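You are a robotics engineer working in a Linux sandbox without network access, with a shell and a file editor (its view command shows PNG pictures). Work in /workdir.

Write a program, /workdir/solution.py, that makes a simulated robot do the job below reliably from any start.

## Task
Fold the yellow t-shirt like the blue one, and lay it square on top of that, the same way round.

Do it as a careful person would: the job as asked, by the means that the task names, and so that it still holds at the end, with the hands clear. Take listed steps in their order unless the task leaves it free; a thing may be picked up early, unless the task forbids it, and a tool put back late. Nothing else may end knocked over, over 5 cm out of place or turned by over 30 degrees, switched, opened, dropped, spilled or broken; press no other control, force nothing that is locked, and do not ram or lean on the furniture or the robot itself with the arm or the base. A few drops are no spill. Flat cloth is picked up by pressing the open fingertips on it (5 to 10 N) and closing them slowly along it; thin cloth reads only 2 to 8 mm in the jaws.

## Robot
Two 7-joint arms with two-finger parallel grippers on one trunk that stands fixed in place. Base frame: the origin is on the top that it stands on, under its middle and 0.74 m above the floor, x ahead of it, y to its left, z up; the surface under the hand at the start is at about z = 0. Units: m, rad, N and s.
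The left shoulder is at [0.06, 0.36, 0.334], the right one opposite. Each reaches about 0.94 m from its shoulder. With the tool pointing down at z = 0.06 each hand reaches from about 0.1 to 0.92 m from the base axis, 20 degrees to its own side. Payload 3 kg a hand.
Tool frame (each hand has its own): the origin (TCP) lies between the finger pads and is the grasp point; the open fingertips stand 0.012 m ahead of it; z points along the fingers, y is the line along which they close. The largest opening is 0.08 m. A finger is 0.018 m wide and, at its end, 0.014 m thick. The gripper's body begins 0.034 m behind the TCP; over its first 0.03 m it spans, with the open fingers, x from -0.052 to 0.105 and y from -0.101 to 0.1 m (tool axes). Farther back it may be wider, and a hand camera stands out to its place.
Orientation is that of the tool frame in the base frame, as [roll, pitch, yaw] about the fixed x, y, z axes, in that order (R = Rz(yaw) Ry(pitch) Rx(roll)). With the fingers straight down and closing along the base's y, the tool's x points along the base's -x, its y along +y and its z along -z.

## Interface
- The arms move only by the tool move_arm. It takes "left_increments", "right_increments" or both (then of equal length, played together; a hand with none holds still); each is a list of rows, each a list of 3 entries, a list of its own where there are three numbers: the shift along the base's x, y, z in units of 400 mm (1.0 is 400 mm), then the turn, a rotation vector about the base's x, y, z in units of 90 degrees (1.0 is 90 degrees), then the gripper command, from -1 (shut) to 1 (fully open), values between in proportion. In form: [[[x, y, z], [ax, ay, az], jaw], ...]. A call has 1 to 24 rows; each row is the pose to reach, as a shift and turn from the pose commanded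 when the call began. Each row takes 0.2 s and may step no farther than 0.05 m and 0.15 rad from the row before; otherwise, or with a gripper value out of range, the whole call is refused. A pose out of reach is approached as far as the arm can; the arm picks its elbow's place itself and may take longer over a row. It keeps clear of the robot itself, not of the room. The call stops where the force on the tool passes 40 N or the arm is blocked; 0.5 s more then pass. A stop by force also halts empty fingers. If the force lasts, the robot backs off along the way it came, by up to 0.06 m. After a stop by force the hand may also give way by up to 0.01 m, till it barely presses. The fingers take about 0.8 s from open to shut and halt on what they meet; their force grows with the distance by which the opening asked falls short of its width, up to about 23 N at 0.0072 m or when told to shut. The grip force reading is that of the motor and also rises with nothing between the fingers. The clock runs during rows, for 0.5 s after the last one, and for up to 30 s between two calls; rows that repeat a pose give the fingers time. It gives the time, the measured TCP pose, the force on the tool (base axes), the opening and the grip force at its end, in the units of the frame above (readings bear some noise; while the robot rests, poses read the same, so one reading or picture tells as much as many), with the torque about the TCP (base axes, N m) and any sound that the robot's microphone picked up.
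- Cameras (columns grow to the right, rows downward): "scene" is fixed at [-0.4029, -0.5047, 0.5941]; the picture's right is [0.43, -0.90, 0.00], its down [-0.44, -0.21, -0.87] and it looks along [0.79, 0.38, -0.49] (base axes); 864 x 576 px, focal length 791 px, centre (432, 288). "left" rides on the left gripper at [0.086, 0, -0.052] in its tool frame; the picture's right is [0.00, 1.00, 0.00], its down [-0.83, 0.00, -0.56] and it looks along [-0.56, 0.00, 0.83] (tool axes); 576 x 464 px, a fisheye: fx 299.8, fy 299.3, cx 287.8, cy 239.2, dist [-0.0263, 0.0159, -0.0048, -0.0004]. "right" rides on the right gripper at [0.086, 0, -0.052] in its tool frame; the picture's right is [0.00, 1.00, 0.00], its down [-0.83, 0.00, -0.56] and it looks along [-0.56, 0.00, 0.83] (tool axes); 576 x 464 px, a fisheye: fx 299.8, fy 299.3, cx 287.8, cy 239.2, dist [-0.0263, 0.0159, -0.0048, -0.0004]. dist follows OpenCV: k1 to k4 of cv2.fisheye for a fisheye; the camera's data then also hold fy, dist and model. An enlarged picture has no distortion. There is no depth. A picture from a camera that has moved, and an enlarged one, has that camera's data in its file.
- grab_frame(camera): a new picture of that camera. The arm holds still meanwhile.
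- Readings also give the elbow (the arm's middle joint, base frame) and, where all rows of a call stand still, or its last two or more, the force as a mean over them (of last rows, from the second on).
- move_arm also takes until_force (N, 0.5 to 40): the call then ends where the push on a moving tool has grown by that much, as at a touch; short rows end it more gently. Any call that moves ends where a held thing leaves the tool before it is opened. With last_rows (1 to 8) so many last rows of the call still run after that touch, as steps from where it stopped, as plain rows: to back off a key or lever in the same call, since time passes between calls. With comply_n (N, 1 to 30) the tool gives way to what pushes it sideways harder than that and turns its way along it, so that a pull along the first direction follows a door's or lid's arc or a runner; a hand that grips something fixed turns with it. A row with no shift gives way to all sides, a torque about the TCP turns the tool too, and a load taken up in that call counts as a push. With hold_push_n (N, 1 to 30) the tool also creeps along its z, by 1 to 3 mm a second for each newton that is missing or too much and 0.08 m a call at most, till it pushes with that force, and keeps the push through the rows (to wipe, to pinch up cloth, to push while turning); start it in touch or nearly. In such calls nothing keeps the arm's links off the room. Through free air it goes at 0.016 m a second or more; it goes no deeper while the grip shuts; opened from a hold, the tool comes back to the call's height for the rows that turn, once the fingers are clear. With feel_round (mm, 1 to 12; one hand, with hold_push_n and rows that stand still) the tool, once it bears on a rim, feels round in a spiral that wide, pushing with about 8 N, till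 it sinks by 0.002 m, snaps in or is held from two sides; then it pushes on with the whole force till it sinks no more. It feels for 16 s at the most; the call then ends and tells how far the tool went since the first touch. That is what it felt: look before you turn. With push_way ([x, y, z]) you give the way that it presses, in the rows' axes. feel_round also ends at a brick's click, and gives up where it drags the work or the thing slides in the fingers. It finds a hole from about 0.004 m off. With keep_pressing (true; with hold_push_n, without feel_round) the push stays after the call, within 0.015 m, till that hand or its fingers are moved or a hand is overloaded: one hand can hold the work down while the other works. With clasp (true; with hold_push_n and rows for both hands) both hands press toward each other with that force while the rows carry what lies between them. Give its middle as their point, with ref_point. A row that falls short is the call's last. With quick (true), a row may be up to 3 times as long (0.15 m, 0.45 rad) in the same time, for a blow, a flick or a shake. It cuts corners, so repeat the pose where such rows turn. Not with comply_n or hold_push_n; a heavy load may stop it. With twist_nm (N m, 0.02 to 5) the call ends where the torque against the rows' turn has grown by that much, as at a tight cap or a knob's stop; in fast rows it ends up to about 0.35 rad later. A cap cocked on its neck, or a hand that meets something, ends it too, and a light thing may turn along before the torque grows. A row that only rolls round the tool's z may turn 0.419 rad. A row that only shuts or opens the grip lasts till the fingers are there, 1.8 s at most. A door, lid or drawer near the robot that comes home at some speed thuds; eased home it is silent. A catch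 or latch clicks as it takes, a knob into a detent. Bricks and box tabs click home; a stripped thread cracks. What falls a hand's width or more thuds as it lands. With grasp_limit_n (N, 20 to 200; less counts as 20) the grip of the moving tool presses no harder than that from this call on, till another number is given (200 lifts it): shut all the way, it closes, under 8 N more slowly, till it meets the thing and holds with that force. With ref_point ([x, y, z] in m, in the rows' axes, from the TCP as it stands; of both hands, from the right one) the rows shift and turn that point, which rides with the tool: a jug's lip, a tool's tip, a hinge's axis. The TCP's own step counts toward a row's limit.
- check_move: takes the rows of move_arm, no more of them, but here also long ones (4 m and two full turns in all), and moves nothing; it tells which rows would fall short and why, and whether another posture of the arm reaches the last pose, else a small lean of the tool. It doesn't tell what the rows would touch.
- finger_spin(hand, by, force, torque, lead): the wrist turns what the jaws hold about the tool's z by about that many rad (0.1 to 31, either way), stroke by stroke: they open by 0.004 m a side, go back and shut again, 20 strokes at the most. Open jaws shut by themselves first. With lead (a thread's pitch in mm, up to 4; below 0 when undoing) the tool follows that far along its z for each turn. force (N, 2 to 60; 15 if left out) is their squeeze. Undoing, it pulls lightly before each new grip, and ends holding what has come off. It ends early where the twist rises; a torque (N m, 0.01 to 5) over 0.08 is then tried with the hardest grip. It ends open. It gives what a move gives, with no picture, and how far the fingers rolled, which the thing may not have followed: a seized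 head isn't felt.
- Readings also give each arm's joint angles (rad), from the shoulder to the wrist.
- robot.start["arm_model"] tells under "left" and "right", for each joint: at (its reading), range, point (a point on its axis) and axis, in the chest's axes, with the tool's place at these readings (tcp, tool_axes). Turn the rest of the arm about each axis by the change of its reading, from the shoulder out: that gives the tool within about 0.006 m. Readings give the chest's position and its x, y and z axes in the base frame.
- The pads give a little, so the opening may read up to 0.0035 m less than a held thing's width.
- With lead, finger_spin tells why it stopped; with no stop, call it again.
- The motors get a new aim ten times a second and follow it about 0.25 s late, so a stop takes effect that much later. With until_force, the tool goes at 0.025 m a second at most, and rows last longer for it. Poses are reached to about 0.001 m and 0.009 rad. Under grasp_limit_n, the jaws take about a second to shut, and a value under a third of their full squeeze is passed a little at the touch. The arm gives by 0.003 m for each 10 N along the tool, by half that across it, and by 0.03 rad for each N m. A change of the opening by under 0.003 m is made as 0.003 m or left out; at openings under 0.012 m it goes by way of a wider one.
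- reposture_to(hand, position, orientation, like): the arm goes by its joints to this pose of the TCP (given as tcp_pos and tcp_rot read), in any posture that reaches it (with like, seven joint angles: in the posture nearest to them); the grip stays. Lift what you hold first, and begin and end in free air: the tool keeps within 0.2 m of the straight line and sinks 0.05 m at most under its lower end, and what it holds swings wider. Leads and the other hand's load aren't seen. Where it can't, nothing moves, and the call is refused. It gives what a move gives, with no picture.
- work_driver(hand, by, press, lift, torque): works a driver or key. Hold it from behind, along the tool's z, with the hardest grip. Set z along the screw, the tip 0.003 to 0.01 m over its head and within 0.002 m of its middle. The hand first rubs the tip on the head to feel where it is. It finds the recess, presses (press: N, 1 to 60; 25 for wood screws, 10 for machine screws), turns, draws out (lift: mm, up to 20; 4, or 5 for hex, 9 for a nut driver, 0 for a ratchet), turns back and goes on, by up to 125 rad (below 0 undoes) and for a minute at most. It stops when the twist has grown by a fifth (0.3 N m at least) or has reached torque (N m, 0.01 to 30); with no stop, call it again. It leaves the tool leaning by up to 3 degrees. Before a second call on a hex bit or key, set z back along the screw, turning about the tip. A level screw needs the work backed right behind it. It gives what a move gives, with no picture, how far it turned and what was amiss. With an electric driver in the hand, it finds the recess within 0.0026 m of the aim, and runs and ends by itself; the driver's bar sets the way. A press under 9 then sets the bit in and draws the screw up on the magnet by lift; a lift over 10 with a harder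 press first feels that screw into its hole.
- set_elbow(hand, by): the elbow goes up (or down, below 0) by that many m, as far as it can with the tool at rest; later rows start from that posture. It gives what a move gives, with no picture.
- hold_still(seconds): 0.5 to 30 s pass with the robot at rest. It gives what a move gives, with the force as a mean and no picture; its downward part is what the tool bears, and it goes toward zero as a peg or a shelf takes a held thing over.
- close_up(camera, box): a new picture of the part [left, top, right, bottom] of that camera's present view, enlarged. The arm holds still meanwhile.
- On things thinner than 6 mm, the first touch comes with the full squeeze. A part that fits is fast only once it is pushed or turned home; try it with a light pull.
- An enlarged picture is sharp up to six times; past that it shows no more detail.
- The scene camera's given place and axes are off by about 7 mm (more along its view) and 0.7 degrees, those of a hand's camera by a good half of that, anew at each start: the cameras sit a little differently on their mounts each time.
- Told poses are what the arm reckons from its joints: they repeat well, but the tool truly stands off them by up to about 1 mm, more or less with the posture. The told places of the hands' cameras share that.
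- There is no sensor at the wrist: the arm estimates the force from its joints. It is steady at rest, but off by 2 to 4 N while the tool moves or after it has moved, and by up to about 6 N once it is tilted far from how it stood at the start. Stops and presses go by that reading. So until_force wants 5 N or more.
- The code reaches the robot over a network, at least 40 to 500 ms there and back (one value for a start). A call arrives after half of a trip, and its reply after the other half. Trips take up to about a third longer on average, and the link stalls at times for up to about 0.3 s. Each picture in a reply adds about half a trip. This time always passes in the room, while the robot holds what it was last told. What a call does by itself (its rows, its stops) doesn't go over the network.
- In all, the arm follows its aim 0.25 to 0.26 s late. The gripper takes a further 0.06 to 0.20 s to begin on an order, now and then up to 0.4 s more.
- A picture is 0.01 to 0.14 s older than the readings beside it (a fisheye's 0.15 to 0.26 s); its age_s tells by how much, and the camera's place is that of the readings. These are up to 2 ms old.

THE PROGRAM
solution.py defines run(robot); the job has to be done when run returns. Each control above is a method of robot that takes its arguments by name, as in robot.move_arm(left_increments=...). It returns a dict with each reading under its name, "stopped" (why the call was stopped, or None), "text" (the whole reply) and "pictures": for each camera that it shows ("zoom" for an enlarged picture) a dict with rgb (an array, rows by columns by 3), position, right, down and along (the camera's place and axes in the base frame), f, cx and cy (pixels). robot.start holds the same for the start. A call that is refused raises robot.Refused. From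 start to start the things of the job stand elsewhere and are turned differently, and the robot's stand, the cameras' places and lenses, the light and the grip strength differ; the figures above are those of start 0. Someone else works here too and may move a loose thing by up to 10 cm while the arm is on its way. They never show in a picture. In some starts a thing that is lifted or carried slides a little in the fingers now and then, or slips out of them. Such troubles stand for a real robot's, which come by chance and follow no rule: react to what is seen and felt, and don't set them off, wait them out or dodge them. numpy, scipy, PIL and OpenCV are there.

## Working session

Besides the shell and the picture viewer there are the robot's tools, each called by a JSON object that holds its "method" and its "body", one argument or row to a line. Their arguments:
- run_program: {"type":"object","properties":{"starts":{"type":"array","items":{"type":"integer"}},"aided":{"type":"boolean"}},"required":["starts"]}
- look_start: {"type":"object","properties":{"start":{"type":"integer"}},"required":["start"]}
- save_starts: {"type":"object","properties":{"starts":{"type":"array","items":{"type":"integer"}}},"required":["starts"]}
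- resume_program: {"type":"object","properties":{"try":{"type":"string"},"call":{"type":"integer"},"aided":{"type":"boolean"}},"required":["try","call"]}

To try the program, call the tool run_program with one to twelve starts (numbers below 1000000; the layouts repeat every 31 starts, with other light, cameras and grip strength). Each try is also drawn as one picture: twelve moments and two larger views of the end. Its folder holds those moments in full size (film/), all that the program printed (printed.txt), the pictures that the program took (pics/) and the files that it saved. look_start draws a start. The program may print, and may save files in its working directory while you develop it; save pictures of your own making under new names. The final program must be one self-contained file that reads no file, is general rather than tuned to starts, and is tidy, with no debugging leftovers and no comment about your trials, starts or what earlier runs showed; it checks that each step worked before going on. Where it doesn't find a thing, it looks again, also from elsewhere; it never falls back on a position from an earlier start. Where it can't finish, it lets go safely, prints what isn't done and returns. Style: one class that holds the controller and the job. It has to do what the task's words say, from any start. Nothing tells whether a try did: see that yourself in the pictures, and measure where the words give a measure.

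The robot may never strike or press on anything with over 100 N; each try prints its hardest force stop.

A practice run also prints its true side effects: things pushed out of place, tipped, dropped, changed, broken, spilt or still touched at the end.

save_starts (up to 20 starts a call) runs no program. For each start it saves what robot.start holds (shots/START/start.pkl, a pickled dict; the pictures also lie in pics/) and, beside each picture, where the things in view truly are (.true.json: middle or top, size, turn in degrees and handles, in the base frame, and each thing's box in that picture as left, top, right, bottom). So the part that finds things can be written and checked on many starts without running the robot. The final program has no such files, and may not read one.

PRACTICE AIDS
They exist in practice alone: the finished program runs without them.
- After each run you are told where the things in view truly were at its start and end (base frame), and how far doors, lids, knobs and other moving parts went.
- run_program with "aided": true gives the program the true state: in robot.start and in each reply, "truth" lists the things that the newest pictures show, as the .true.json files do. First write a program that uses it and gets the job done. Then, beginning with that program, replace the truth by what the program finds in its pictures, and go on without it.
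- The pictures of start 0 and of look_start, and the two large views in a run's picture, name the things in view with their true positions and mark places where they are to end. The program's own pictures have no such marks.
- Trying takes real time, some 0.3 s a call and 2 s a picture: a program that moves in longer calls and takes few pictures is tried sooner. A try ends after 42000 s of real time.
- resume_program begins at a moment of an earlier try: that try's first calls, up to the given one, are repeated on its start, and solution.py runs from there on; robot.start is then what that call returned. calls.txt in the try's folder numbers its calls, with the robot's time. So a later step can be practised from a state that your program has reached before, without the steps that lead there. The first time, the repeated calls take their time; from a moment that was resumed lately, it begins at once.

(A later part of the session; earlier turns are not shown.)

{"method": "run_program", "body": {
  "starts": [31,42,43,45,50,59],
  "aided": true
}}

```text
start 31: the program ran to its end; ended at 475 s after 157 calls; force stops 0; side effects: none; picture: runs/032_start31/film.png
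truly, at the start (base frame, m): yellow t-shirt middle [0.261, -0.151, 0.022], its own corners (two of the hem, then the upper outer ends) [[0.22, -0.189, 0.003], [0.263, -0.144, 0.002], [0.311, -0.2, 0.001], [0.184, -0.055, 0.002]], the middle of its top edge [0.294, -0.104, 0.002], 22% lying open; folded blue t-shirt middle [0.232, -0.598, 0.031], turned -87.0 degrees; folded white t-shirt middle [0.244, -0.592, 0.01], turned -89.0 degrees
truly, at the end (base frame, m): yellow t-shirt middle [0.211, -0.583, 0.053], its own corners (two of the hem, then the upper outer ends) [[0.284, -0.482, 0.027], [0.311, -0.603, 0.045], [0.249, -0.527, 0.058], [0.228, -0.617, 0.051]], the middle of its top edge [0.329, -0.601, 0.043], 28% lying open

start 42: the program ran to its end; ended at 522 s after 202 calls; force stops 0; side effects: none; picture: runs/032_start42/film.png
truly, at the start (base frame, m): yellow t-shirt middle [0.149, -0.141, 0.022], its own corners (two of the hem, then the upper outer ends) [[0.098, -0.163, 0.003], [0.154, -0.136, 0.002], [0.18, -0.204, 0.001], [0.109, -0.025, 0.002]], the middle of its top edge [0.196, -0.108, 0.002], 22% lying open; folded blue t-shirt middle [0.305, -0.464, 0.031], turned -122.0 degrees; folded white t-shirt middle [0.313, -0.461, 0.01], turned -124.0 degrees
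truly, at the end (base frame, m): yellow t-shirt middle [0.283, -0.446, 0.053], its own corners (two of the hem, then the upper outer ends) [[0.381, -0.361, 0.008], [0.327, -0.547, 0.049], [0.363, -0.449, 0.044], [0.295, -0.456, 0.047]], the middle of its top edge [0.371, -0.519, 0.048], 31% lying open

start 43: the program ran to its end; ended at 380 s after 159 calls; force stops 0; side effects: none; picture: runs/032_start43/film.png
truly, at the start (base frame, m): yellow t-shirt middle [0.18, -0.157, 0.022], its own corners (two of the hem, then the upper outer ends) [[0.124, -0.16, 0.003], [0.186, -0.153, 0.002], [0.188, -0.227, 0.001], [0.181, -0.034, 0.002]], the middle of its top edge [0.235, -0.141, 0.002], 22% lying open; folded blue t-shirt middle [0.317, -0.504, 0.031], turned -59.0 degrees; folded white t-shirt middle [0.323, -0.499, 0.01], turned -62.0 degrees
truly, at the end (base frame, m): yellow t-shirt middle [0.302, -0.499, 0.053], its own corners (two of the hem, then the upper outer ends) [[0.327, -0.375, 0.031], [0.407, -0.478, 0.045], [0.333, -0.453, 0.059], [0.309, -0.464, 0.059]], the middle of its top edge [0.401, -0.445, 0.043], 29% lying open

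start 45: the program ran to its end; ended at 442 s after 194 calls; force stops 0; side effects: none; picture: runs/032_start45/film.png
truly, at the start (base frame, m): yellow t-shirt middle [0.194, 0.1, 0.022], its own corners (two of the hem, then the upper outer ends) [[0.144, 0.075, 0.003], [0.198, 0.106, 0.002], [0.228, 0.039, 0.001], [0.148, 0.214, 0.002]], the middle of its top edge [0.239, 0.136, 0.002], 22% lying open; wooden peg middle [0.516, 0.64, 0.012], turned -87.0 degrees; wooden peg middle [0.54, 0.64, 0.012], turned 88.0 degrees; peg tin middle [0.54, 0.64, 0.018], turned -90.0 degrees; wooden peg middle [0.563, 0.64, 0.012], turned -92.0 degrees
truly, at the end (base frame, m): yellow t-shirt middle [0.274, -0.242, 0.047], its own corners (two of the hem, then the upper outer ends) [[0.34, -0.144, 0.045], [0.351, -0.35, 0.005], [0.298, -0.209, 0.057], [0.334, -0.239, 0.051]], the middle of its top edge [0.376, -0.209, 0.023], 32% lying open

start 50: the program ran to its end; ended at 555 s after 174 calls; force stops 2, the hardest at 52 N; side effects: none; picture: runs/032_start50/film.png
truly, at the start (base frame, m): yellow t-shirt middle [0.187, 0.121, 0.022], its own corners (two of the hem, then the upper outer ends) [[0.132, 0.111, 0.003], [0.192, 0.125, 0.002], [0.204, 0.053, 0.001], [0.173, 0.243, 0.002]], the middle of its top edge [0.24, 0.143, 0.002], 22% lying open; wooden peg middle [0.466, 0.69, 0.012], turned -87.0 degrees; wooden peg middle [0.49, 0.69, 0.012], turned 88.0 degrees; peg tin middle [0.49, 0.69, 0.018], turned -90.0 degrees; wooden peg middle [0.513, 0.69, 0.012], turned -92.0 degrees; folded blue t-shirt middle [0.202, -0.151, 0.031], turned -64.0 degrees; folded white t-shirt middle [0.209, -0.146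, 0.01], turned -67.0 degrees
truly, at the end (base frame, m): yellow t-shirt middle [0.36, 0.029, 0.032], its own corners (two of the hem, then the upper outer ends) [[0.356, 0.105, 0.002], [0.324, 0.02, 0.004], [0.427, -0.02, 0.001], [0.338, 0.019, 0.027]], the middle of its top edge [0.38, 0.062, 0.001], 18% lying open

start 59: the program ran to its end; ended at 90 s after 29 calls; force stops 0; side effects: none; picture: runs/032_start59/film.png
truly, at the start (base frame, m): yellow t-shirt middle [0.198, -0.153, 0.022], its own corners (two of the hem, then the upper outer ends) [[0.143, -0.161, 0.003], [0.203, -0.149, 0.002], [0.212, -0.222, 0.001], [0.188, -0.031, 0.002]], the middle of its top edge [0.252, -0.133, 0.002], 22% lying open; folded blue t-shirt middle [0.287, -0.544, 0.031], turned -105.0 degrees; folded white t-shirt middle [0.296, -0.544, 0.01], turned -107.0 degrees
truly, at the end (base frame, m): yellow t-shirt middle [0.372, 0.024, 0.037], its own corners (two of the hem, then the upper outer ends) [[0.356, 0.038, 0.001], [0.337, -0.014, 0.004], [0.339, -0.015, 0.065], [0.444, 0.011, 0.001]], the middle of its top edge [0.324, -0.062, 0.006], 16% lying open
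Not done: the yellow shirt is not folded and laid on the blue one (no clear way for the arms).
```

```bash
cd /workdir; cat tmp/carryA.txt; cat dev/lg.sh; W=260 dev/lg.sh 032 31 59
```

```text
1 -1 [0.28 0.14] l pick -0.38 yaw 0.32 tilt -0.46..+0.39 roll 0.40 r pick -0.07 yaw 0.44 tilt -0.52..+0.35 roll 0.46 [(11.4, 0.011)] 135s
2 -1 [0.3 0.3] l pick -0.41 yaw 0.29 tilt -0.79..-0.34 roll 0.23 r pick +0.61 yaw 0.56 tilt -0.44..+0.61 roll 0.73 [(14.9, 0.004)] 68s
4 -1 [0.3  0.24] l pick -0.41 yaw 0.56 tilt -0.55..+0.08 roll 0.90 r pick +0.54 yaw 0.92 tilt +0.26..+0.58 roll 0.67 [(20.3, 0.005)] 78s
5 -1 [0.31 0.24] l pick +0.71 yaw 0.48 tilt +0.14..+0.71 roll 0.69 r pick -0.01 yaw 0.34 tilt -0.46..+0.09 roll 0.47 [(12.0, 0.004)] 27s
7 -1 [0.33 0.24] l pick -0.39 yaw 0.36 tilt -0.39..+0.17 roll 0.62 r pick -0.47 yaw 0.37 tilt -0.70..+0.06 roll 0.40 [(23.2, 0.018)] 78s
8 -1 [0.26 0.11] l pick -0.46 yaw 0.31 tilt -0.62..+0.26 roll 0.51 r pick +0.61 yaw 0.65 tilt -0.28..+0.83 roll 0.38 [(14.8, 0.005)] 70s
9 -1 [0.36 0.29] l pick +0.71 yaw 0.30 tilt +0.09..+0.84 roll 0.70 r pick +0.67 yaw 0.63 tilt -0.00..+0.96 roll 0.68 [(23.0, 0.005)] 76s
15 -1 [0.29 0.21] l pick -0.45 yaw 0.36 tilt -0.59..-0.19 roll 0.73 r pick +0.54 yaw 0.35 tilt +0.36..+0.62 roll 0.24 [(13.5, 0.003)] 55s
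16 -1 [0.32 0.32] l pick -0.54 yaw 0.36 tilt -0.66..+0.17 roll 0.96 r pick -0.00 yaw 0.66 tilt -0.22..+0.80 roll 0.46 [(20.6, 0.011)] 91s
17 -1 [0.32 0.31] l pick -0.45 yaw 0.38 tilt -0.90..-0.14 roll 0.89 r pick -0.04 yaw 0.70 tilt -0.27..+0.48 roll 0.37 [(15.4, 0.005)] 55s
18 -1 [0.35 0.23] l pick -0.43 yaw 0.40 tilt -0.49..+0.13 roll 0.60 r pick +0.59 yaw 0.33 tilt -0.13..+0.64 roll 0.60 [(15.0, 0.003)] 59s
21 -1 [0.22 0.16] l pick -0.43 yaw 0.28 tilt -0.64..+0.46 roll 0.73 r pick +0.00 yaw 0.39 tilt -0.52..+0.08 roll 0.45 [(10.4, 0.007)] 18s
22 -1 [0.28 0.23] l pick -0.52 yaw 0.27 tilt -0.56..+0.02 roll 1.00 r pick +0.02 yaw 0.24 tilt -0.35..+0.11 roll 0.78 [(12.1, 0.007)] 74s
23 -1 [0.24 0.17] l pick +0.64 yaw 0.45 tilt +0.08..+0.70 roll 0.86 r pick -0.02 yaw 0.30 tilt -0.31..+0.13 roll 0.36 [(12.1, 0.004)] 34s
24 -1 [0.3  0.18] l pick -0.38 yaw 0.51 tilt -0.42..+0.42 roll 0.41 r pick -0.46 yaw 0.52 tilt -0.72..-0.12 roll 0.37 [(25.3, 0.019)] 88s
25 -1 [0.22 0.17] l pick +0.72 yaw 0.41 tilt +0.09..+0.85 roll 0.69 r pick +0.03 yaw 0.41 tilt -0.22..+0.03 roll 0.46 [(14.0, 0.006)] 41s
27 -1 [0.28 0.18] l pick -0.43 yaw 0.22 tilt -0.43..+0.43 roll 0.66 r pick +0.03 yaw 0.44 tilt -0.37..+0.03 roll 0.28 [(7.7, 0.006)] 27s
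29 -1 [0.23 0.07] l pick +0.49 yaw 0.37 tilt +0.27..+0.59 roll 0.54 r pick -0.10 yaw 0.18 tilt -0.44..-0.10 roll 0.49 [(17.2, 0.013)] 80s
30 -1 [0.36 0.3 ] l pick -0.44 yaw 0.48 tilt -0.48..+0.11 roll 0.80 r pick +0.58 yaw 0.57 tilt +0.03..+0.77 roll 0.45 [(15.9, 0.004)] 61s
#!/bin/sh
# lg.sh RUN START... : short log
r=$1; shift
for s in "$@"; do echo "=== $s"; grep -v " plan \| press \|faults\|pinched\|hanging\|<left>\|<right>\|folded .* t-shirt" /workdir/runs/${r}_start$s/log.txt | sed 's/ l:\[.*q=\[[^]]*\]//' | cut -c1-${W:-200} | grep -v "^ *[0-9.]* *[0-9]* \(tip\|grips\|fold\|state\)$"; done
=== 31
   3.0     5 survey table=[ 0.652 -0.92   0.476] walls=[-0.2    0.652 -0.94   0.496] pile=[ 0.229 -0.597  0.08   0.207  0.169] shirt=[ 0.247 -0.144]
  30.8   293 state length=0.3
  56.2   563 state length=0.5
  83.2   726 STOP stopped in row 6 (left hand): the force on the tool changed by as much as was asked; the commanded pose now lies on the row's line, as far a
  83.2   726 state span=0.524
  97.7   815 survey table=[ 0.652 -0.92   0.48 ] walls=[-0.2    0.652 -0.94   0.5  ] pile=[ 0.229 -0.597  0.084  0.207  0.169] shirt=[ 0.408 -0.203]
 100.4   819 slanting shape=[ 0.435  0.17   0.046 -0.166  0.183  1.099  0.064  0.281] error=0.004 neck=1 wanted=1
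 140.1  1068 state span=0.394
 152.8  1139 lie shape=[0.089 0.137 0.147 0.114 0.401 0.429 0.048 0.941] error=0.004 front=1.0
 179.0  1244 state span=0.393
 191.3  1307 lie shape=[ 0.088  0.069  0.156  0.179  0.426  0.426 -0.066  0.905] error=0.002 front=0.209
 222.1  1424 strip box=[0.351 0.03  1.584 0.419 0.171] over=0.004
 222.1  1424 past past=0.009
 222.1  1424 half landing=[0.348 0.229] radius=0.192
 249.2  1576 hem shift=[ 0.001 -0.002] spans=[0.134 0.132]
 249.2  1581 hem shift=[-0.  0.] spans=[0.14  0.132]
 269.3  1650 survey table=[ 0.652 -0.92   0.476] walls=[-0.2    0.652 -0.94   0.496] pile=[ 0.229 -0.597  0.085  0.207  0.169] shirt=[0.349 0.153]
 280.3  1658 packet box=[0.351 0.155 1.525 0.206 0.176] over=0.006 fill=1.011
 280.3  1659 carry hang=0.18 gaps=[0.04  0.036] options=[([0.21, 0.18], np.float64(0.41), np.float64(0.065), 'right'), ([0.22, 0.17], np.float64(0.67), np.float64(0.088), 'right'), ([0.0, 0.0], np.float64(0.0), np.float64(0.402), 'left')]
 313.1  2333 state TROUBLE stack no clear way for the arms
 313.1  2350 survey table=[ 0.652 -0.92   0.476] walls=[-0.2    0.652 -0.94   0.496] pile=[ 0.229 -0.597  0.087  0.207  0.169] shirt=[0.349 0.153]
 350.7  2357 packet box=[0.351 0.155 1.526 0.206 0.176] over=0.007 fill=1.01
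 350.7  2357 carry hang=0.181 gaps=[0.038 0.036] options=[([0.21, 0.18], np.float64(0.41), np.float64(0.065), 'right'), ([0.2, 0.17], np.float64(0.24), np.float64(0.089), 'right'), ([0.0, 0.0], np.float64(0.0), np.float64(0.404), 'left')]
 398.3  2547 folding lead=right drawn=[-0.216 -0.178] pile=[ 0.227 -0.597  0.077  0.208  0.171] end=[-1.369 -0.297  0.208  1.769 -0.491 -0.253]
 407.1  2635 <scene> cross 0.004 [[0.503, -0.297, 0.034], [0.558, -0.407, 0.036], [0.54, -0.305, 0.102], [0.567, -0.393, 0.132]] neck [0.564, -0.352, 0.037] open 0.1 top 0.247 rect [[0.473, -0.29], [0.532, -0.451], [0.592, -0.432], [0.525, -0.27]] 
 407.1  2635 state film
 417.2  2719 state film
 440.3  2782 square box=[ 0.207 -0.582  0.153  0.215  0.183] shift=[ 0.023 -0.016] turn=-0.076
 440.3  2782 pull
 461.6  2879 square box=[ 0.22  -0.586  0.122  0.216  0.193] shift=[ 0.011 -0.011] turn=-0.045
 461.6  2880 packet box=[ 0.221 -0.586  0.124  0.214  0.192] over=0.012 fill=0.986
 466.2  2883 side eye=[0.134 0.313]
 470.4  2885 side eye=[ 0.07  -0.206]
 470.4  2885 check front=0.279 offset=[-0.001  0.017] bare=0.011 lowest=[-0.009  0.014]
 470.4  2885 state TROUBLE check the collar does not show in the middle
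 470.4  2885 enough
=== 59
   4.0     6 survey table=[ 0.656 -0.918  0.47 ] walls=[-0.2    0.656 -0.938  0.49 ] pile=[ 0.278 -0.538 -0.23   0.207  0.172] shirt=[ 0.186 -0.136]
  27.0   220 state length=0.334
  54.7   514 state TROUBLE shake_out the shirt does not hang from the hand
  59.4   549 state TROUBLE shake_out no clear way for the arms
  59.4   551 state TROUBLE shake_out no clear way for the arms
  59.4   553 state TROUBLE shake_out no clear way for the arms
  59.4   556 state TROUBLE shake_out no clear way for the arms
  59.4   558 state TROUBLE shake_out no clear way for the arms
  59.4   560 state TROUBLE shake_out no clear way for the arms
  59.4   562 state TROUBLE shake_out no clear way for the arms
  59.4   565 state TROUBLE shake_out no clear way for the arms
```

View /workdir/runs/032_start31/film.png

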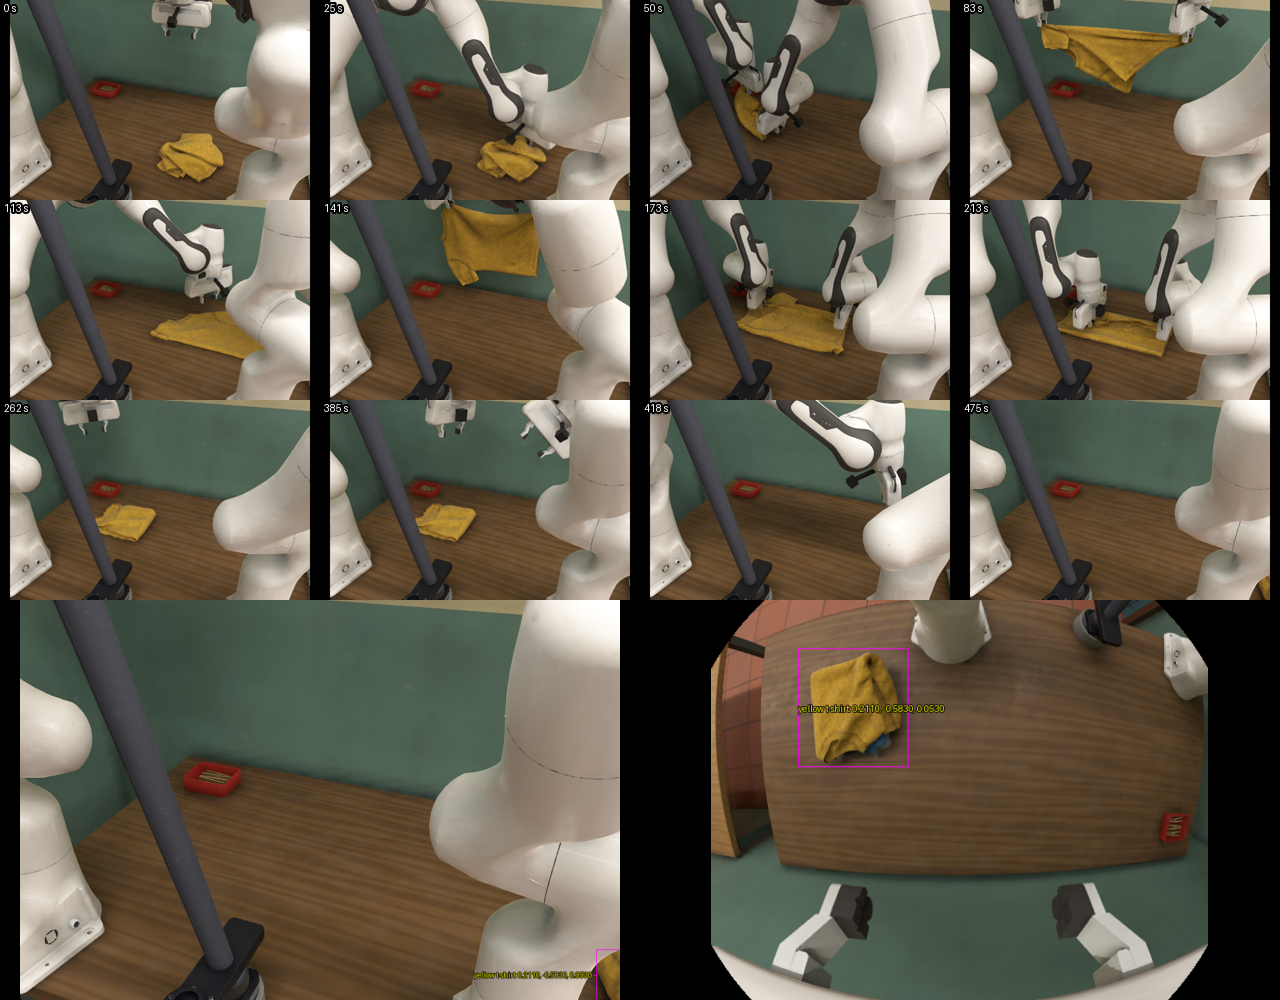

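```bash
cd /workdir; W=220 dev/lg.sh 032 42 43 45 50 | grep -v "survey\|past\|<scene>"; cat dev/crop.py; ls runs/032_start31/pics | tail -30
```

```text
=== 42
  30.3   211 state length=0.432
  54.3   450 state length=0.5
  79.6   656 STOP stopped in row 3 (right hand): the force on the tool changed by as much as was asked; the commanded pose now lies on the row's line, as far 
  79.6   656 state span=0.442
  84.0   695 state length=0.496
 109.5   893 STOP stopped in row 4 (left hand): the force on the tool changed by as much as was asked; the commanded pose now lies on the row's line, as far a
 109.5   893 state span=0.455
 114.6   937 state length=0.5
 144.0  1102 STOP stopped in row 6 (right hand): the force on the tool changed by as much as was asked; the commanded pose now lies on the row's line, as far 
 144.0  1102 state span=0.526
 161.5  1174 slanting shape=[ 0.441  0.149  0.087 -0.229 -0.131  1.142 -0.089  0.282] error=0.01 neck=1 wanted=1
 189.7  1278 state span=0.394
 204.7  1331 lie shape=[0.092 0.159 0.142 0.129 0.414 0.42  0.071 0.96 ] error=0.003 front=0.259
 231.9  1478 state span=0.394
 244.6  1581 lie shape=[ 0.091  0.088  0.16   0.154  0.426  0.428 -0.184  0.81 ] error=0.004 front=0.816
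 270.3  1694 state span=0.393
 285.5  1757 lie shape=[ 0.093  0.091  0.158  0.156  0.426  0.429 -0.093  0.775] error=0.003 front=0.256
 315.1  1855 strip box=[0.38  0.029 1.564 0.418 0.183] over=0.005
 315.1  1855 half landing=[0.377 0.224] radius=0.189
 340.1  1930 hem shift=[-0.016  0.005] spans=[0.152 0.14 ]
 340.1  1934 hem shift=[-0.002  0.001] spans=[0.152 0.14 ]
 368.3  1997 packet box=[0.376 0.157 1.553 0.202 0.187] over=0.006 fill=1.016
 368.3  1997 carry hang=0.175 gaps=[0.043 0.036] options=[([0.15, -0.02], np.float64(0.93), np.float64(0.221), 'right'), ([0.16, 0.03], np.float64(0.84), np.float64(0.234), 'right'), ([-0.0, -0.12], np.float64(0.55), np.
 391.6  2109 folding lead=right drawn=[-0.217  0.021] pile=[ 0.296 -0.456 -0.547  0.204  0.169] end=[-1.219 -0.17   0.345  1.993 -0.194 -0.367]
 399.9  2208 state film
 410.2  2295 state film
 427.9  2374 square box=[ 0.277 -0.419 -0.421  0.207  0.191] shift=[ 0.04  -0.021] turn=-0.126
 427.9  2374 pull
 453.1  2490 square box=[ 0.283 -0.44  -0.363  0.209  0.204] shift=[ 0.024 -0.007] turn=-0.184
 453.1  2490 pull
 476.6  2567 square box=[ 0.284 -0.442 -0.429  0.211  0.2  ] shift=[ 0.022 -0.006] turn=-0.118
 476.6  2567 pull
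 498.6  2643 square box=[ 0.289 -0.445 -0.436  0.213  0.203] shift=[ 0.017 -0.006] turn=-0.111
 498.6  2643 pull
 515.1  2717 state TROUBLE square_up the shirt does not lie square on the pile
 515.1  2717 enough
=== 43
  25.1   235 state length=0.362
  49.6   505 state length=0.5
  78.2   666 state span=0.53
  96.9   736 slanting shape=[ 0.408  0.157  0.077 -0.199 -0.138  1.164 -0.132  0.279] error=0.008 neck=1 wanted=1
 121.6   878 state span=0.394
 134.4   973 lie shape=[0.085 0.13  0.148 0.111 0.391 0.35  0.055 0.953] error=0.009 front=0.232
 156.3  1079 STOP stopped in row 3 (right hand): the force on the tool changed by as much as was asked; the commanded pose now lies on the row's line, as far 
 156.3  1079 state span=0.323
 170.0  1153 lie shape=[0.089 0.058 0.161 0.158 0.359 0.403 0.034 0.903] error=0.007 front=0.57
 197.2  1278 STOP stopped in row 6 (right hand): the force on the tool changed by as much as was asked; the commanded pose now lies on the row's line, as far 
 197.2  1278 state span=0.38
 209.0  1332 lie shape=[ 0.097  0.098  0.157  0.149  0.425  0.428 -0.048  0.684] error=0.003 front=0.199
 235.2  1444 strip box=[0.371 0.024 1.545 0.415 0.182] over=0.006
 235.2  1444 half landing=[0.374 0.225] radius=0.192
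 261.6  1567 hem shift=[-0.01  -0.006] spans=[0.141 0.133]
 261.6  1569 hem shift=[-0.006 -0.012] spans=[0.136 0.133]
 288.6  1670 packet box=[0.371 0.148 1.516 0.204 0.187] over=0.01 fill=1.01
 288.6  1670 carry hang=0.181 gaps=[0.04  0.036] options=[([0.08, 0.26], np.float64(0.08), np.float64(0.058), 'right'), ([0.1, 0.33], np.float64(0.18), np.float64(0.067), 'right'), ([0.0, 0.0], np.float64(0.0), np.float6
 310.5  1729 folding lead=right drawn=[-0.088 -0.266] pile=[ 0.31  -0.506  0.554  0.204  0.169] end=[-0.955 -0.134  0.304  2.262 -0.35  -0.177]
 317.1  1807 state film
 325.9  1896 state film
 342.9  1963 square box=[ 0.29  -0.508  0.648  0.207  0.194] shift=[ 0.023 -0.009] turn=-0.094
 342.9  1963 pull
 362.8  2082 square box=[ 0.307 -0.503  0.561  0.212  0.193] shift=[ 0.006 -0.004] turn=-0.008
 365.8  2085 packet box=[ 0.307 -0.503  0.555  0.21   0.192] over=0.008 fill=1.001
 370.8  2090 side eye=[0.153 0.233]
 375.2  2093 side eye=[-0.082 -0.263]
 375.2  2093 check front=0.628 offset=[-0.015  0.012] bare=0.0 lowest=[-0.009  0.035]
 375.2  2093 state TROUBLE check the shirt does not lie square on the pile
 375.2  2093 enough
=== 45
  38.9   274 state length=0.394
  61.0   540 state length=0.474
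  89.2   706 STOP stopped in row 6 (right hand): the force on the tool changed by as much as was asked; the commanded pose now lies on the row's line, as far 
  89.2   706 state span=0.513
 106.1   794 slanting shape=[ 0.409  0.152  0.055 -0.151  0.011  1.111  0.     0.278] error=0.009 neck=1 wanted=1
 129.3   956 state span=0.395
 142.1  1031 lie shape=[ 0.024  0.088  0.151 -0.011  0.434  0.344  0.208  1.062] error=0.028 front=0.227
 142.1  1031 state TROUBLE fold_side the shirt does not come to lie flat
 169.7  1168 state length=0.486
 197.1  1315 state length=0.5
 223.3  1556 STOP stopped in row 6 (right hand): the force on the tool changed by as much as was asked; the commanded pose now lies on the row's line, as far 
 223.3  1556 state span=0.501
 239.4  1641 slanting shape=[ 0.416  0.152  0.047 -0.18   0.048  1.109  0.009  0.283] error=0.006 neck=1 wanted=1
 266.8  1742 state span=0.394
 279.4  1799 lie shape=[0.094 0.143 0.154 0.112 0.396 0.434 0.011 0.82 ] error=0.004 front=0.232
 304.9  1883 strip box=[0.367 0.333 1.535 0.404 0.181] over=0.01
 304.9  1883 half landing=[0.368 0.524] radius=0.187
 323.1  1949 hem shift=[ 0.014 -0.004] spans=[0.137 0.142]
 323.1  1951 hem shift=[ 0.008 -0.007] spans=[0.137 0.142]
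 339.2  1997 packet box=[0.367 0.14  1.589 0.204 0.193] over=0.009 fill=1.007
 339.2  1997 carry hang=0.173 gaps=[0.047 0.036] options=[([0.14, -0.1], np.float64(0.18), np.float64(0.068), 'left'), ([0.19, -0.14], np.float64(0.5), np.float64(0.082), 'left'), ([0.11, 0.14], np.float64(0.0), np.float
 365.4  2134 folding lead=left drawn=[-0.123  0.102] pile=[ 0.276 -0.238  0.178  0.203  0.168] end=[-1.229 -0.165  0.368  1.959 -0.444 -0.239]
 373.2  2214 state film
 383.8  2308 state film
 394.3  2360 square box=[ 0.275 -0.253  0.112  0.201  0.195] shift=[0.008 0.014] turn=0.066
 394.3  2360 pull
 411.5  2449 square box=[ 0.279 -0.251  0.128  0.206  0.196] shift=[0.004 0.013] turn=0.05
 411.5  2449 pull
 430.6  2528 square box=[ 0.28  -0.249  0.159  0.208  0.203] shift=[0.003 0.011] turn=0.019
 430.6  2529 packet box=[ 0.279 -0.249  0.156  0.206  0.202] over=0.011 fill=0.982
 434.8  2532 side eye=[0.088 0.317]
 438.5  2534 side eye=[ 0.    -0.233]
 438.5  2534 check front=0.217 offset=[-0.019 -0.006] bare=0.027 lowest=[ 0.015 -0.009]
 438.5  2534 state TROUBLE check the collar does not show in the middle
 438.5  2534 enough
=== 50
  36.7   286 state length=0.296
  63.7   629 state length=0.49
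  92.7   919 STOP stopped in row 5 (right hand): the force on the tool changed by as much as was asked; the commanded pose now lies on the row's line, as far 
  92.7   919 state span=0.487
 107.4  1037 slanting shape=[ 0.403  0.129  0.118 -0.271 -0.08   1.031 -0.204  0.3  ] error=0.013 neck=-1 wanted=1
 135.3  1137 state length=0.5
 166.7  1361 STOP stopped in row 6 (right hand): the force on the tool changed by as much as was asked; the commanded pose now lies on the row's line, as far 
 166.7  1361 state span=0.505
 181.3  1503 slanting shape=[ 0.414  0.144  0.072 -0.208 -0.235  1.117 -0.09   0.28 ] error=0.007 neck=1 wanted=1
 211.4  1686 STOP stopped in row 6 (right hand): the force on the tool changed by as much as was asked; the commanded pose now lies on the row's line, as far 
 211.4  1686 state span=0.386
 229.0  1768 lie shape=[0.08  0.111 0.15  0.085 0.382 0.404 0.084 0.911] error=0.007 front=0.237
 247.8  1819 STOP stopped in row 1 (left hand): the force on the tool passed its limit at 52 N (the readings are from after the stop); the commanded pose is n
 263.4  1912 state span=0.394
 277.0  1974 lie shape=[ 0.098  0.06   0.163  0.146  0.426  0.434 -0.049  0.933] error=0.003 front=0.62
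 306.4  2144 state span=0.393
 319.5  2211 lie shape=[0.096 0.107 0.154 0.138 0.423 0.443 0.027 0.811] error=0.003 front=0.176
 350.2  2299 strip box=[0.321 0.357 1.632 0.419 0.171] over=0.003
 350.2  2299 half landing=[0.309 0.557] radius=0.19
 377.8  2387 hem shift=[ 0.008 -0.014] spans=[0.142 0.132]
 377.8  2391 hem shift=[ 0.017 -0.009] spans=[0.129 0.132]
 408.5  2479 packet box=[0.35  0.142 1.679 0.209 0.177] over=0.008 fill=1.017
 408.5  2479 carry hang=0.185 gaps=[0.039 0.036] options=[([0.2, -0.04], np.float64(0.07), np.float64(0.065), 'left'), ([0.2, -0.03], np.float64(-0.22), np.float64(0.081), 'left'), ([0.08, 0.16], np.float64(0.0), np.floa
 449.9  2532 short ['right hand out of reach, approached as far as the arm can: row 14 (row 14: the arm would meet the other arm; short by 0.021 m and 0.052 rad)']
 449.9  2532 state TROUBLE stack a hand fell short of its way
 469.8  2547 packet box=[0.35  0.143 1.677 0.209 0.176] over=0.008 fill=1.017
 469.8  2547 carry hang=0.185 gaps=[0.039 0.036] options=[([0.2, -0.04], np.float64(0.07), np.float64(0.065), 'left'), ([0.21, -0.06], np.float64(0.41), np.float64(0.072), 'left'), ([0.08, 0.16], np.float64(0.0), np.floa
 518.8  2675 folding lead=left drawn=[-0.195  0.043] pile=[ 0.2   -0.158  0.467  0.207  0.171] end=[-1.012 -0.282  0.289  2.177 -0.263  0.028]
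 526.1  2739 STOP stopped in row 14 (right hand): the force on the tool passed its limit at 52 N (the readings are from after the stop); the commanded pose is
 526.1  2739 state TROUBLE stack stopped in row 14 (right hand): the force on the tool passed its limit at 52 N (the readings are from after the stop); the commanded pose is now the measured one
 548.8  2808 packet box=[0.376 0.035 2.419 0.16  0.158] over=0.02 fill=0.974
 548.8  2808 state TROUBLE stack the shirt is not folded neatly
 548.8  2808 enough
"""crop.py out cols 'run_start:index,index' ... : rectified crops of zoom pictures around the yellow shirt"""
import sys; sys.path[:0]=['/workdir/dev','/workdir']
import numpy as np, cv2, glob, vis, os
from solution import *
x=ShirtFolder.__new__(ShirtFolder); ims=[]; cols=int(sys.argv[2]); R=float(os.environ.get('R',.16)); N=int(os.environ.get('N',400))
for a in sys.argv[3:]:
    r,ks=a.split(':'); z=sorted(glob.glob(f"/workdir/runs/{r.replace('_','_start')}/pics/*zoom.png"))
    for k in map(int,ks.split(',')):
        p=vis.load(z[k]); m=x.yellow(x.top_view(p,.03)); c=MAP[m].mean(0) if m.any() else np.array([.3,0])
        g=np.stack(np.meshgrid(c[0]+np.linspace(R,-R,N),c[1]+np.linspace(R,-R,N),indexing='ij'),2)
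        im=np.ascontiguousarray(x.sample(p,np.dstack([g,np.full(g.shape[:2],0.03)]))[...,::-1])
        cv2.putText(im,f'{r} {os.path.basename(z[k])[:3]}',(4,16),0,.55,(255,0,255),1); ims.append(im)
ims+=[ims[0]*0]*(-len(ims)%cols)
cv2.imwrite(sys.argv[1],np.vstack([np.hstack(ims[i:i+cols]) for i in range(0,len(ims),cols)]))
152_right.json
152_right.png
153_scene.json
153_scene.png
158_left.json
158_left.png
159_right.json
159_right.png
160_scene.json
160_scene.png
167_right.json
167_right.png
168_zoom.json
168_zoom.png
178_right.json
178_right.png
179_zoom.json
179_zoom.png
180_right.json
180_right.png
181_zoom.json
181_zoom.png
184_right.json
184_right.png
186_right.json
186_right.png
188_left.json
188_left.png
189_right.json
189_right.png
```

```bash
cd /workdir; N=380 python dev/crop.py tmp/a.png 4 032_31:-4,-3,-1 032_43:-4,-3,-1 032_45:-5,-4,-1 032_42:-5,-4,-1
```

```text
(no output)
```

View /workdir/tmp/a.png

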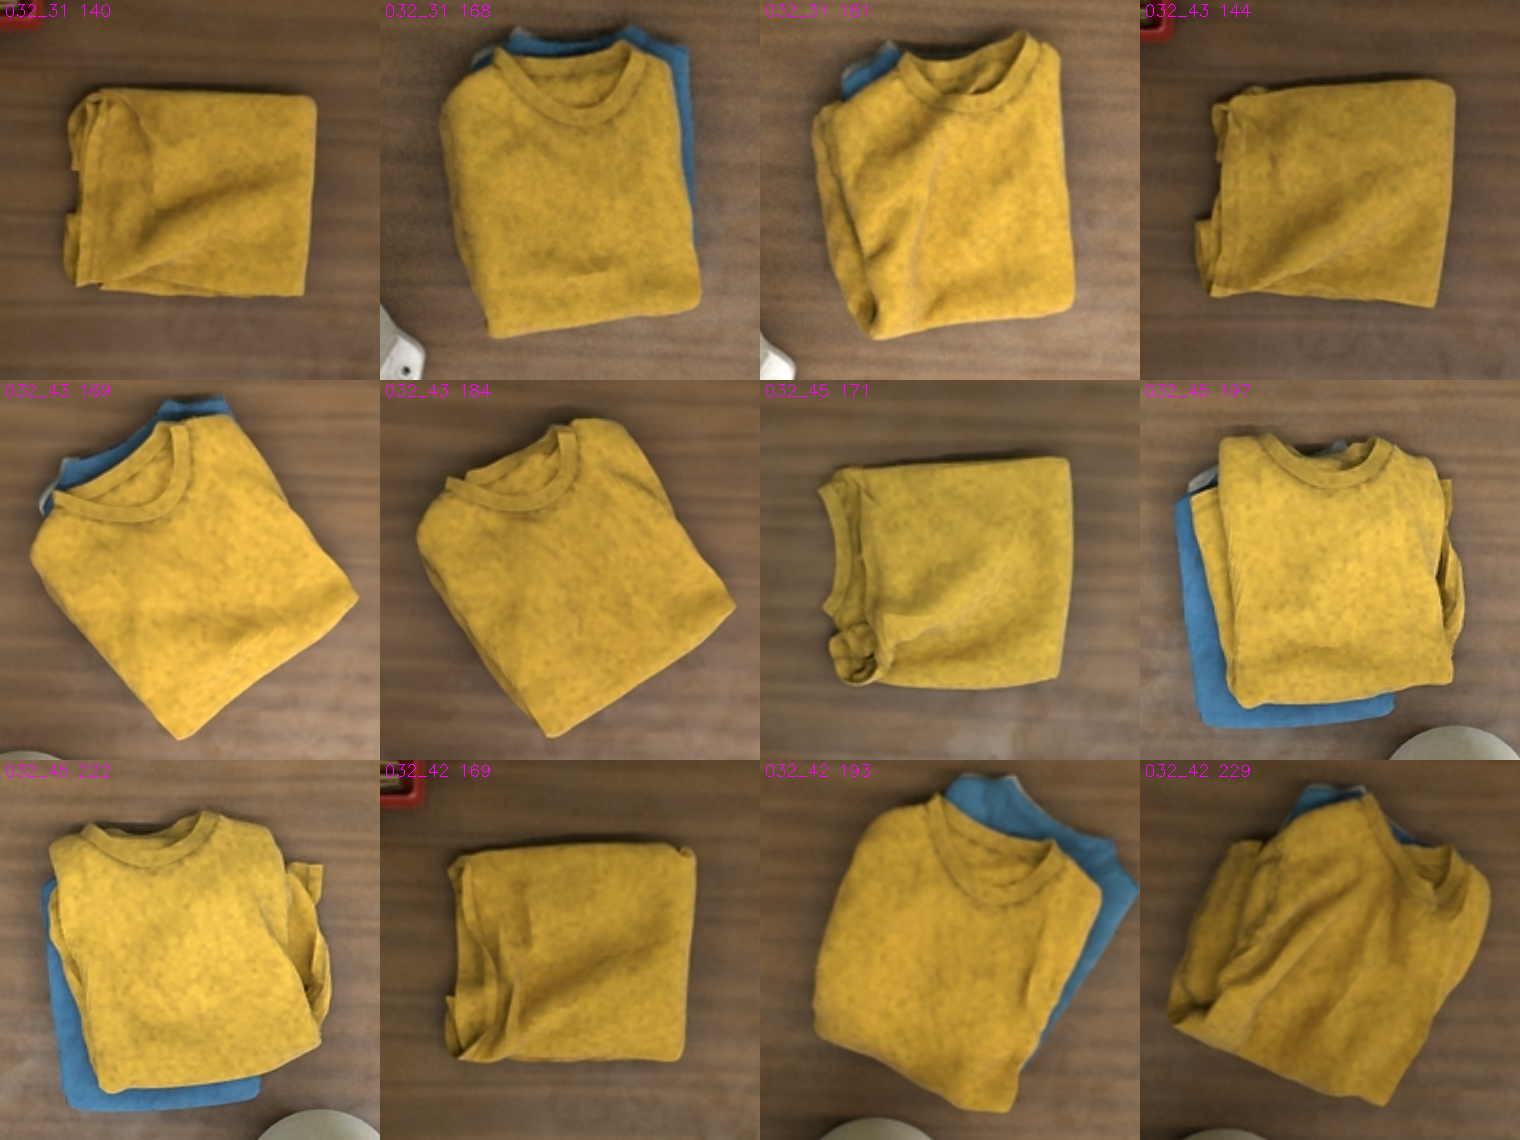

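```bash
cd /workdir; ls runs/032_start43/pics | tail -12; python - <<'E'
import cv2,glob,numpy as np
ims=[]
for s in (31,43,45):
    f=sorted(glob.glob(f'runs/032_start{s}/pics/*.png'))[-4:-2]
    for x in f:
        im=cv2.imread(x); cv2.putText(im,x[5:],(4,16),0,.5,(255,0,255),1); ims.append(im)
a=np.vstack([np.hstack(ims[0::2]),np.hstack(ims[1::2])])
ss=[cv2.resize(cv2.imread(x),(288,118)) for s in (31,43,45) for x in sorted(glob.glob(f'runs/032_start{s}/v*side.png'))]
cv2.imwrite('tmp/a.png',np.vstack([a,np.hstack(ss)]))
E
grep -h "packet\|folding\|check" runs/028_*/log.txt | cut -c1-200; grep "<right>\|<left>\|t-shirt" runs/032_start43/log.txt | tail -12 | cut -c1-330
```

```text
183_right.json
183_right.png
184_zoom.json
184_zoom.png
188_right.json
188_right.png
190_right.json
190_right.png
192_left.json
192_left.png
193_right.json
193_right.png
 529.8  2424 packet box=[0.352 0.158 1.606 0.209 0.171] over=0.006 fill=1.016
 578.9  2557 folding off=[0. 0.] pile=[ 0.295 -0.461 -0.537  0.202  0.168] end=[-2.182 -0.378  0.28   1.308 -0.632  0.442]
 612.0  2811 packet box=[ 0.257 -0.451 -0.651  0.194  0.166] over=0.014 fill=1.025
 612.0  2811 state TROUBLE check the shirt is not folded neatly l:[0.38  0.339 0.52  0.114 0.351 0.001] F[-0.6, 0.8, 0.9] w=0.0794 q=[0.1, -0.5, -0.0, 2.0, 0.0, 1.9, 0.2] r:[ 0.361 -0.46   0.52  -0.00
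 421.1  2122 packet box=[0.363 0.153 1.619 0.211 0.178] over=0.009 fill=1.018
 468.8  2239 folding off=[0. 0.] pile=[ 0.316 -0.506  0.553  0.205  0.169] end=[-1.543 -0.631 -0.399  2.013 -0.006 -0.363]
 503.9  2454 packet box=[ 0.296 -0.525  2.172  0.192  0.219] over=0.017 fill=1.014
 306.9  1419 packet box=[ 0.335 -0.13  -1.645  0.202  0.176] over=0.006 fill=1.016
 347.8  1518 folding off=[0. 0.] pile=[0.28  0.232 3.042 0.206 0.171] end=[ 1.873  0.07   0.779  1.393 -0.224  0.329]
 370.7  1695 packet box=[0.279 0.242 3.093 0.213 0.18 ] over=0.008 fill=1.009
 379.7  1701 check front=0.234 offset=[-0.016  0.011] bare=0.488 shift=[-0.002 -0.01 ] turn=0.051 sides=0.047
 379.7  1701 state TROUBLE check the collar does not show in the middle l:[ 0.36   0.437  0.3   -0.002  0.572  0.001] F[-0.8, 1.0, -1.6] w=0.08 q=[-0.2, -0.3, -0.0, 2.5, -0.1, 1.6, -0.2] r:[ 0.381 -0.
 291.1  1321 packet box=[ 0.294 -0.165 -1.683  0.204  0.167] over=0.008 fill=0.999
 341.1  1486 folding off=[0. 0.] pile=[ 0.26   0.11  -2.901  0.203  0.169] end=[-1.258 -0.049 -0.622  1.71  -0.344  0.395]
 370.2  1699 packet box=[ 0.263  0.132 -2.893  0.216  0.186] over=0.021 fill=1.008
 370.2  1699 state TROUBLE check the shirt is not folded neatly l:[ 0.359  0.11   0.519 -0.005  0.354  0.001] F[-0.2, -0.4, -1.3] w=0.0785 q=[0.5, -0.3, 0.1, 1.9, 0.2, 1.9, 0.6] r:[ 0.38  -0.341  0.51
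 325.9  1892     folded white t-shirt [0.323, -0.499, 0.01] {'yaw': -62.0}
 325.9  1892     folded blue t-shirt [0.317, -0.504, 0.031] {'yaw': -59.0}
 325.9  1894     folded white t-shirt [0.323, -0.499, 0.01] {'yaw': -62.0}
 325.9  1894     folded blue t-shirt [0.317, -0.504, 0.031] {'yaw': -59.0}
 325.9  1896     folded white t-shirt [0.323, -0.499, 0.01] {'yaw': -62.0}
 325.9  1896     folded blue t-shirt [0.317, -0.504, 0.031] {'yaw': -59.0}
 342.9  1963 <right> cross 0.001 [[0.3, -0.379, 0.021], [0.389, -0.472, 0.047], [0.309, -0.455, 0.06], [0.285, -0.468, 0.059]] neck [0.375, -0.442, 0.046] open 0.29 top 0.079 rect [[0.156, -0.498], [0.271, -0.643], [0.42, -0.537], [0.302, -0.377]] 
 362.8  2081 <right> cross 0.002 [[0.327, -0.375, 0.031], [0.407, -0.478, 0.045], [0.333, -0.453, 0.059], [0.309, -0.464, 0.059]] neck [0.401, -0.445, 0.043] open 0.29 top 0.08 rect [[0.177, -0.481], [0.28, -0.635], [0.431, -0.536], [0.329, -0.374]] 
 370.8  2089     folded blue t-shirt [0.317, -0.504, 0.031] {'yaw': -59.0}
 370.8  2089     folded white t-shirt [0.323, -0.499, 0.01] {'yaw': -62.0}
 375.2  2093     folded blue t-shirt [0.317, -0.504, 0.031] {'yaw': -59.0}
 375.2  2093     folded white t-shirt [0.323, -0.499, 0.01] {'yaw': -62.0}
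```

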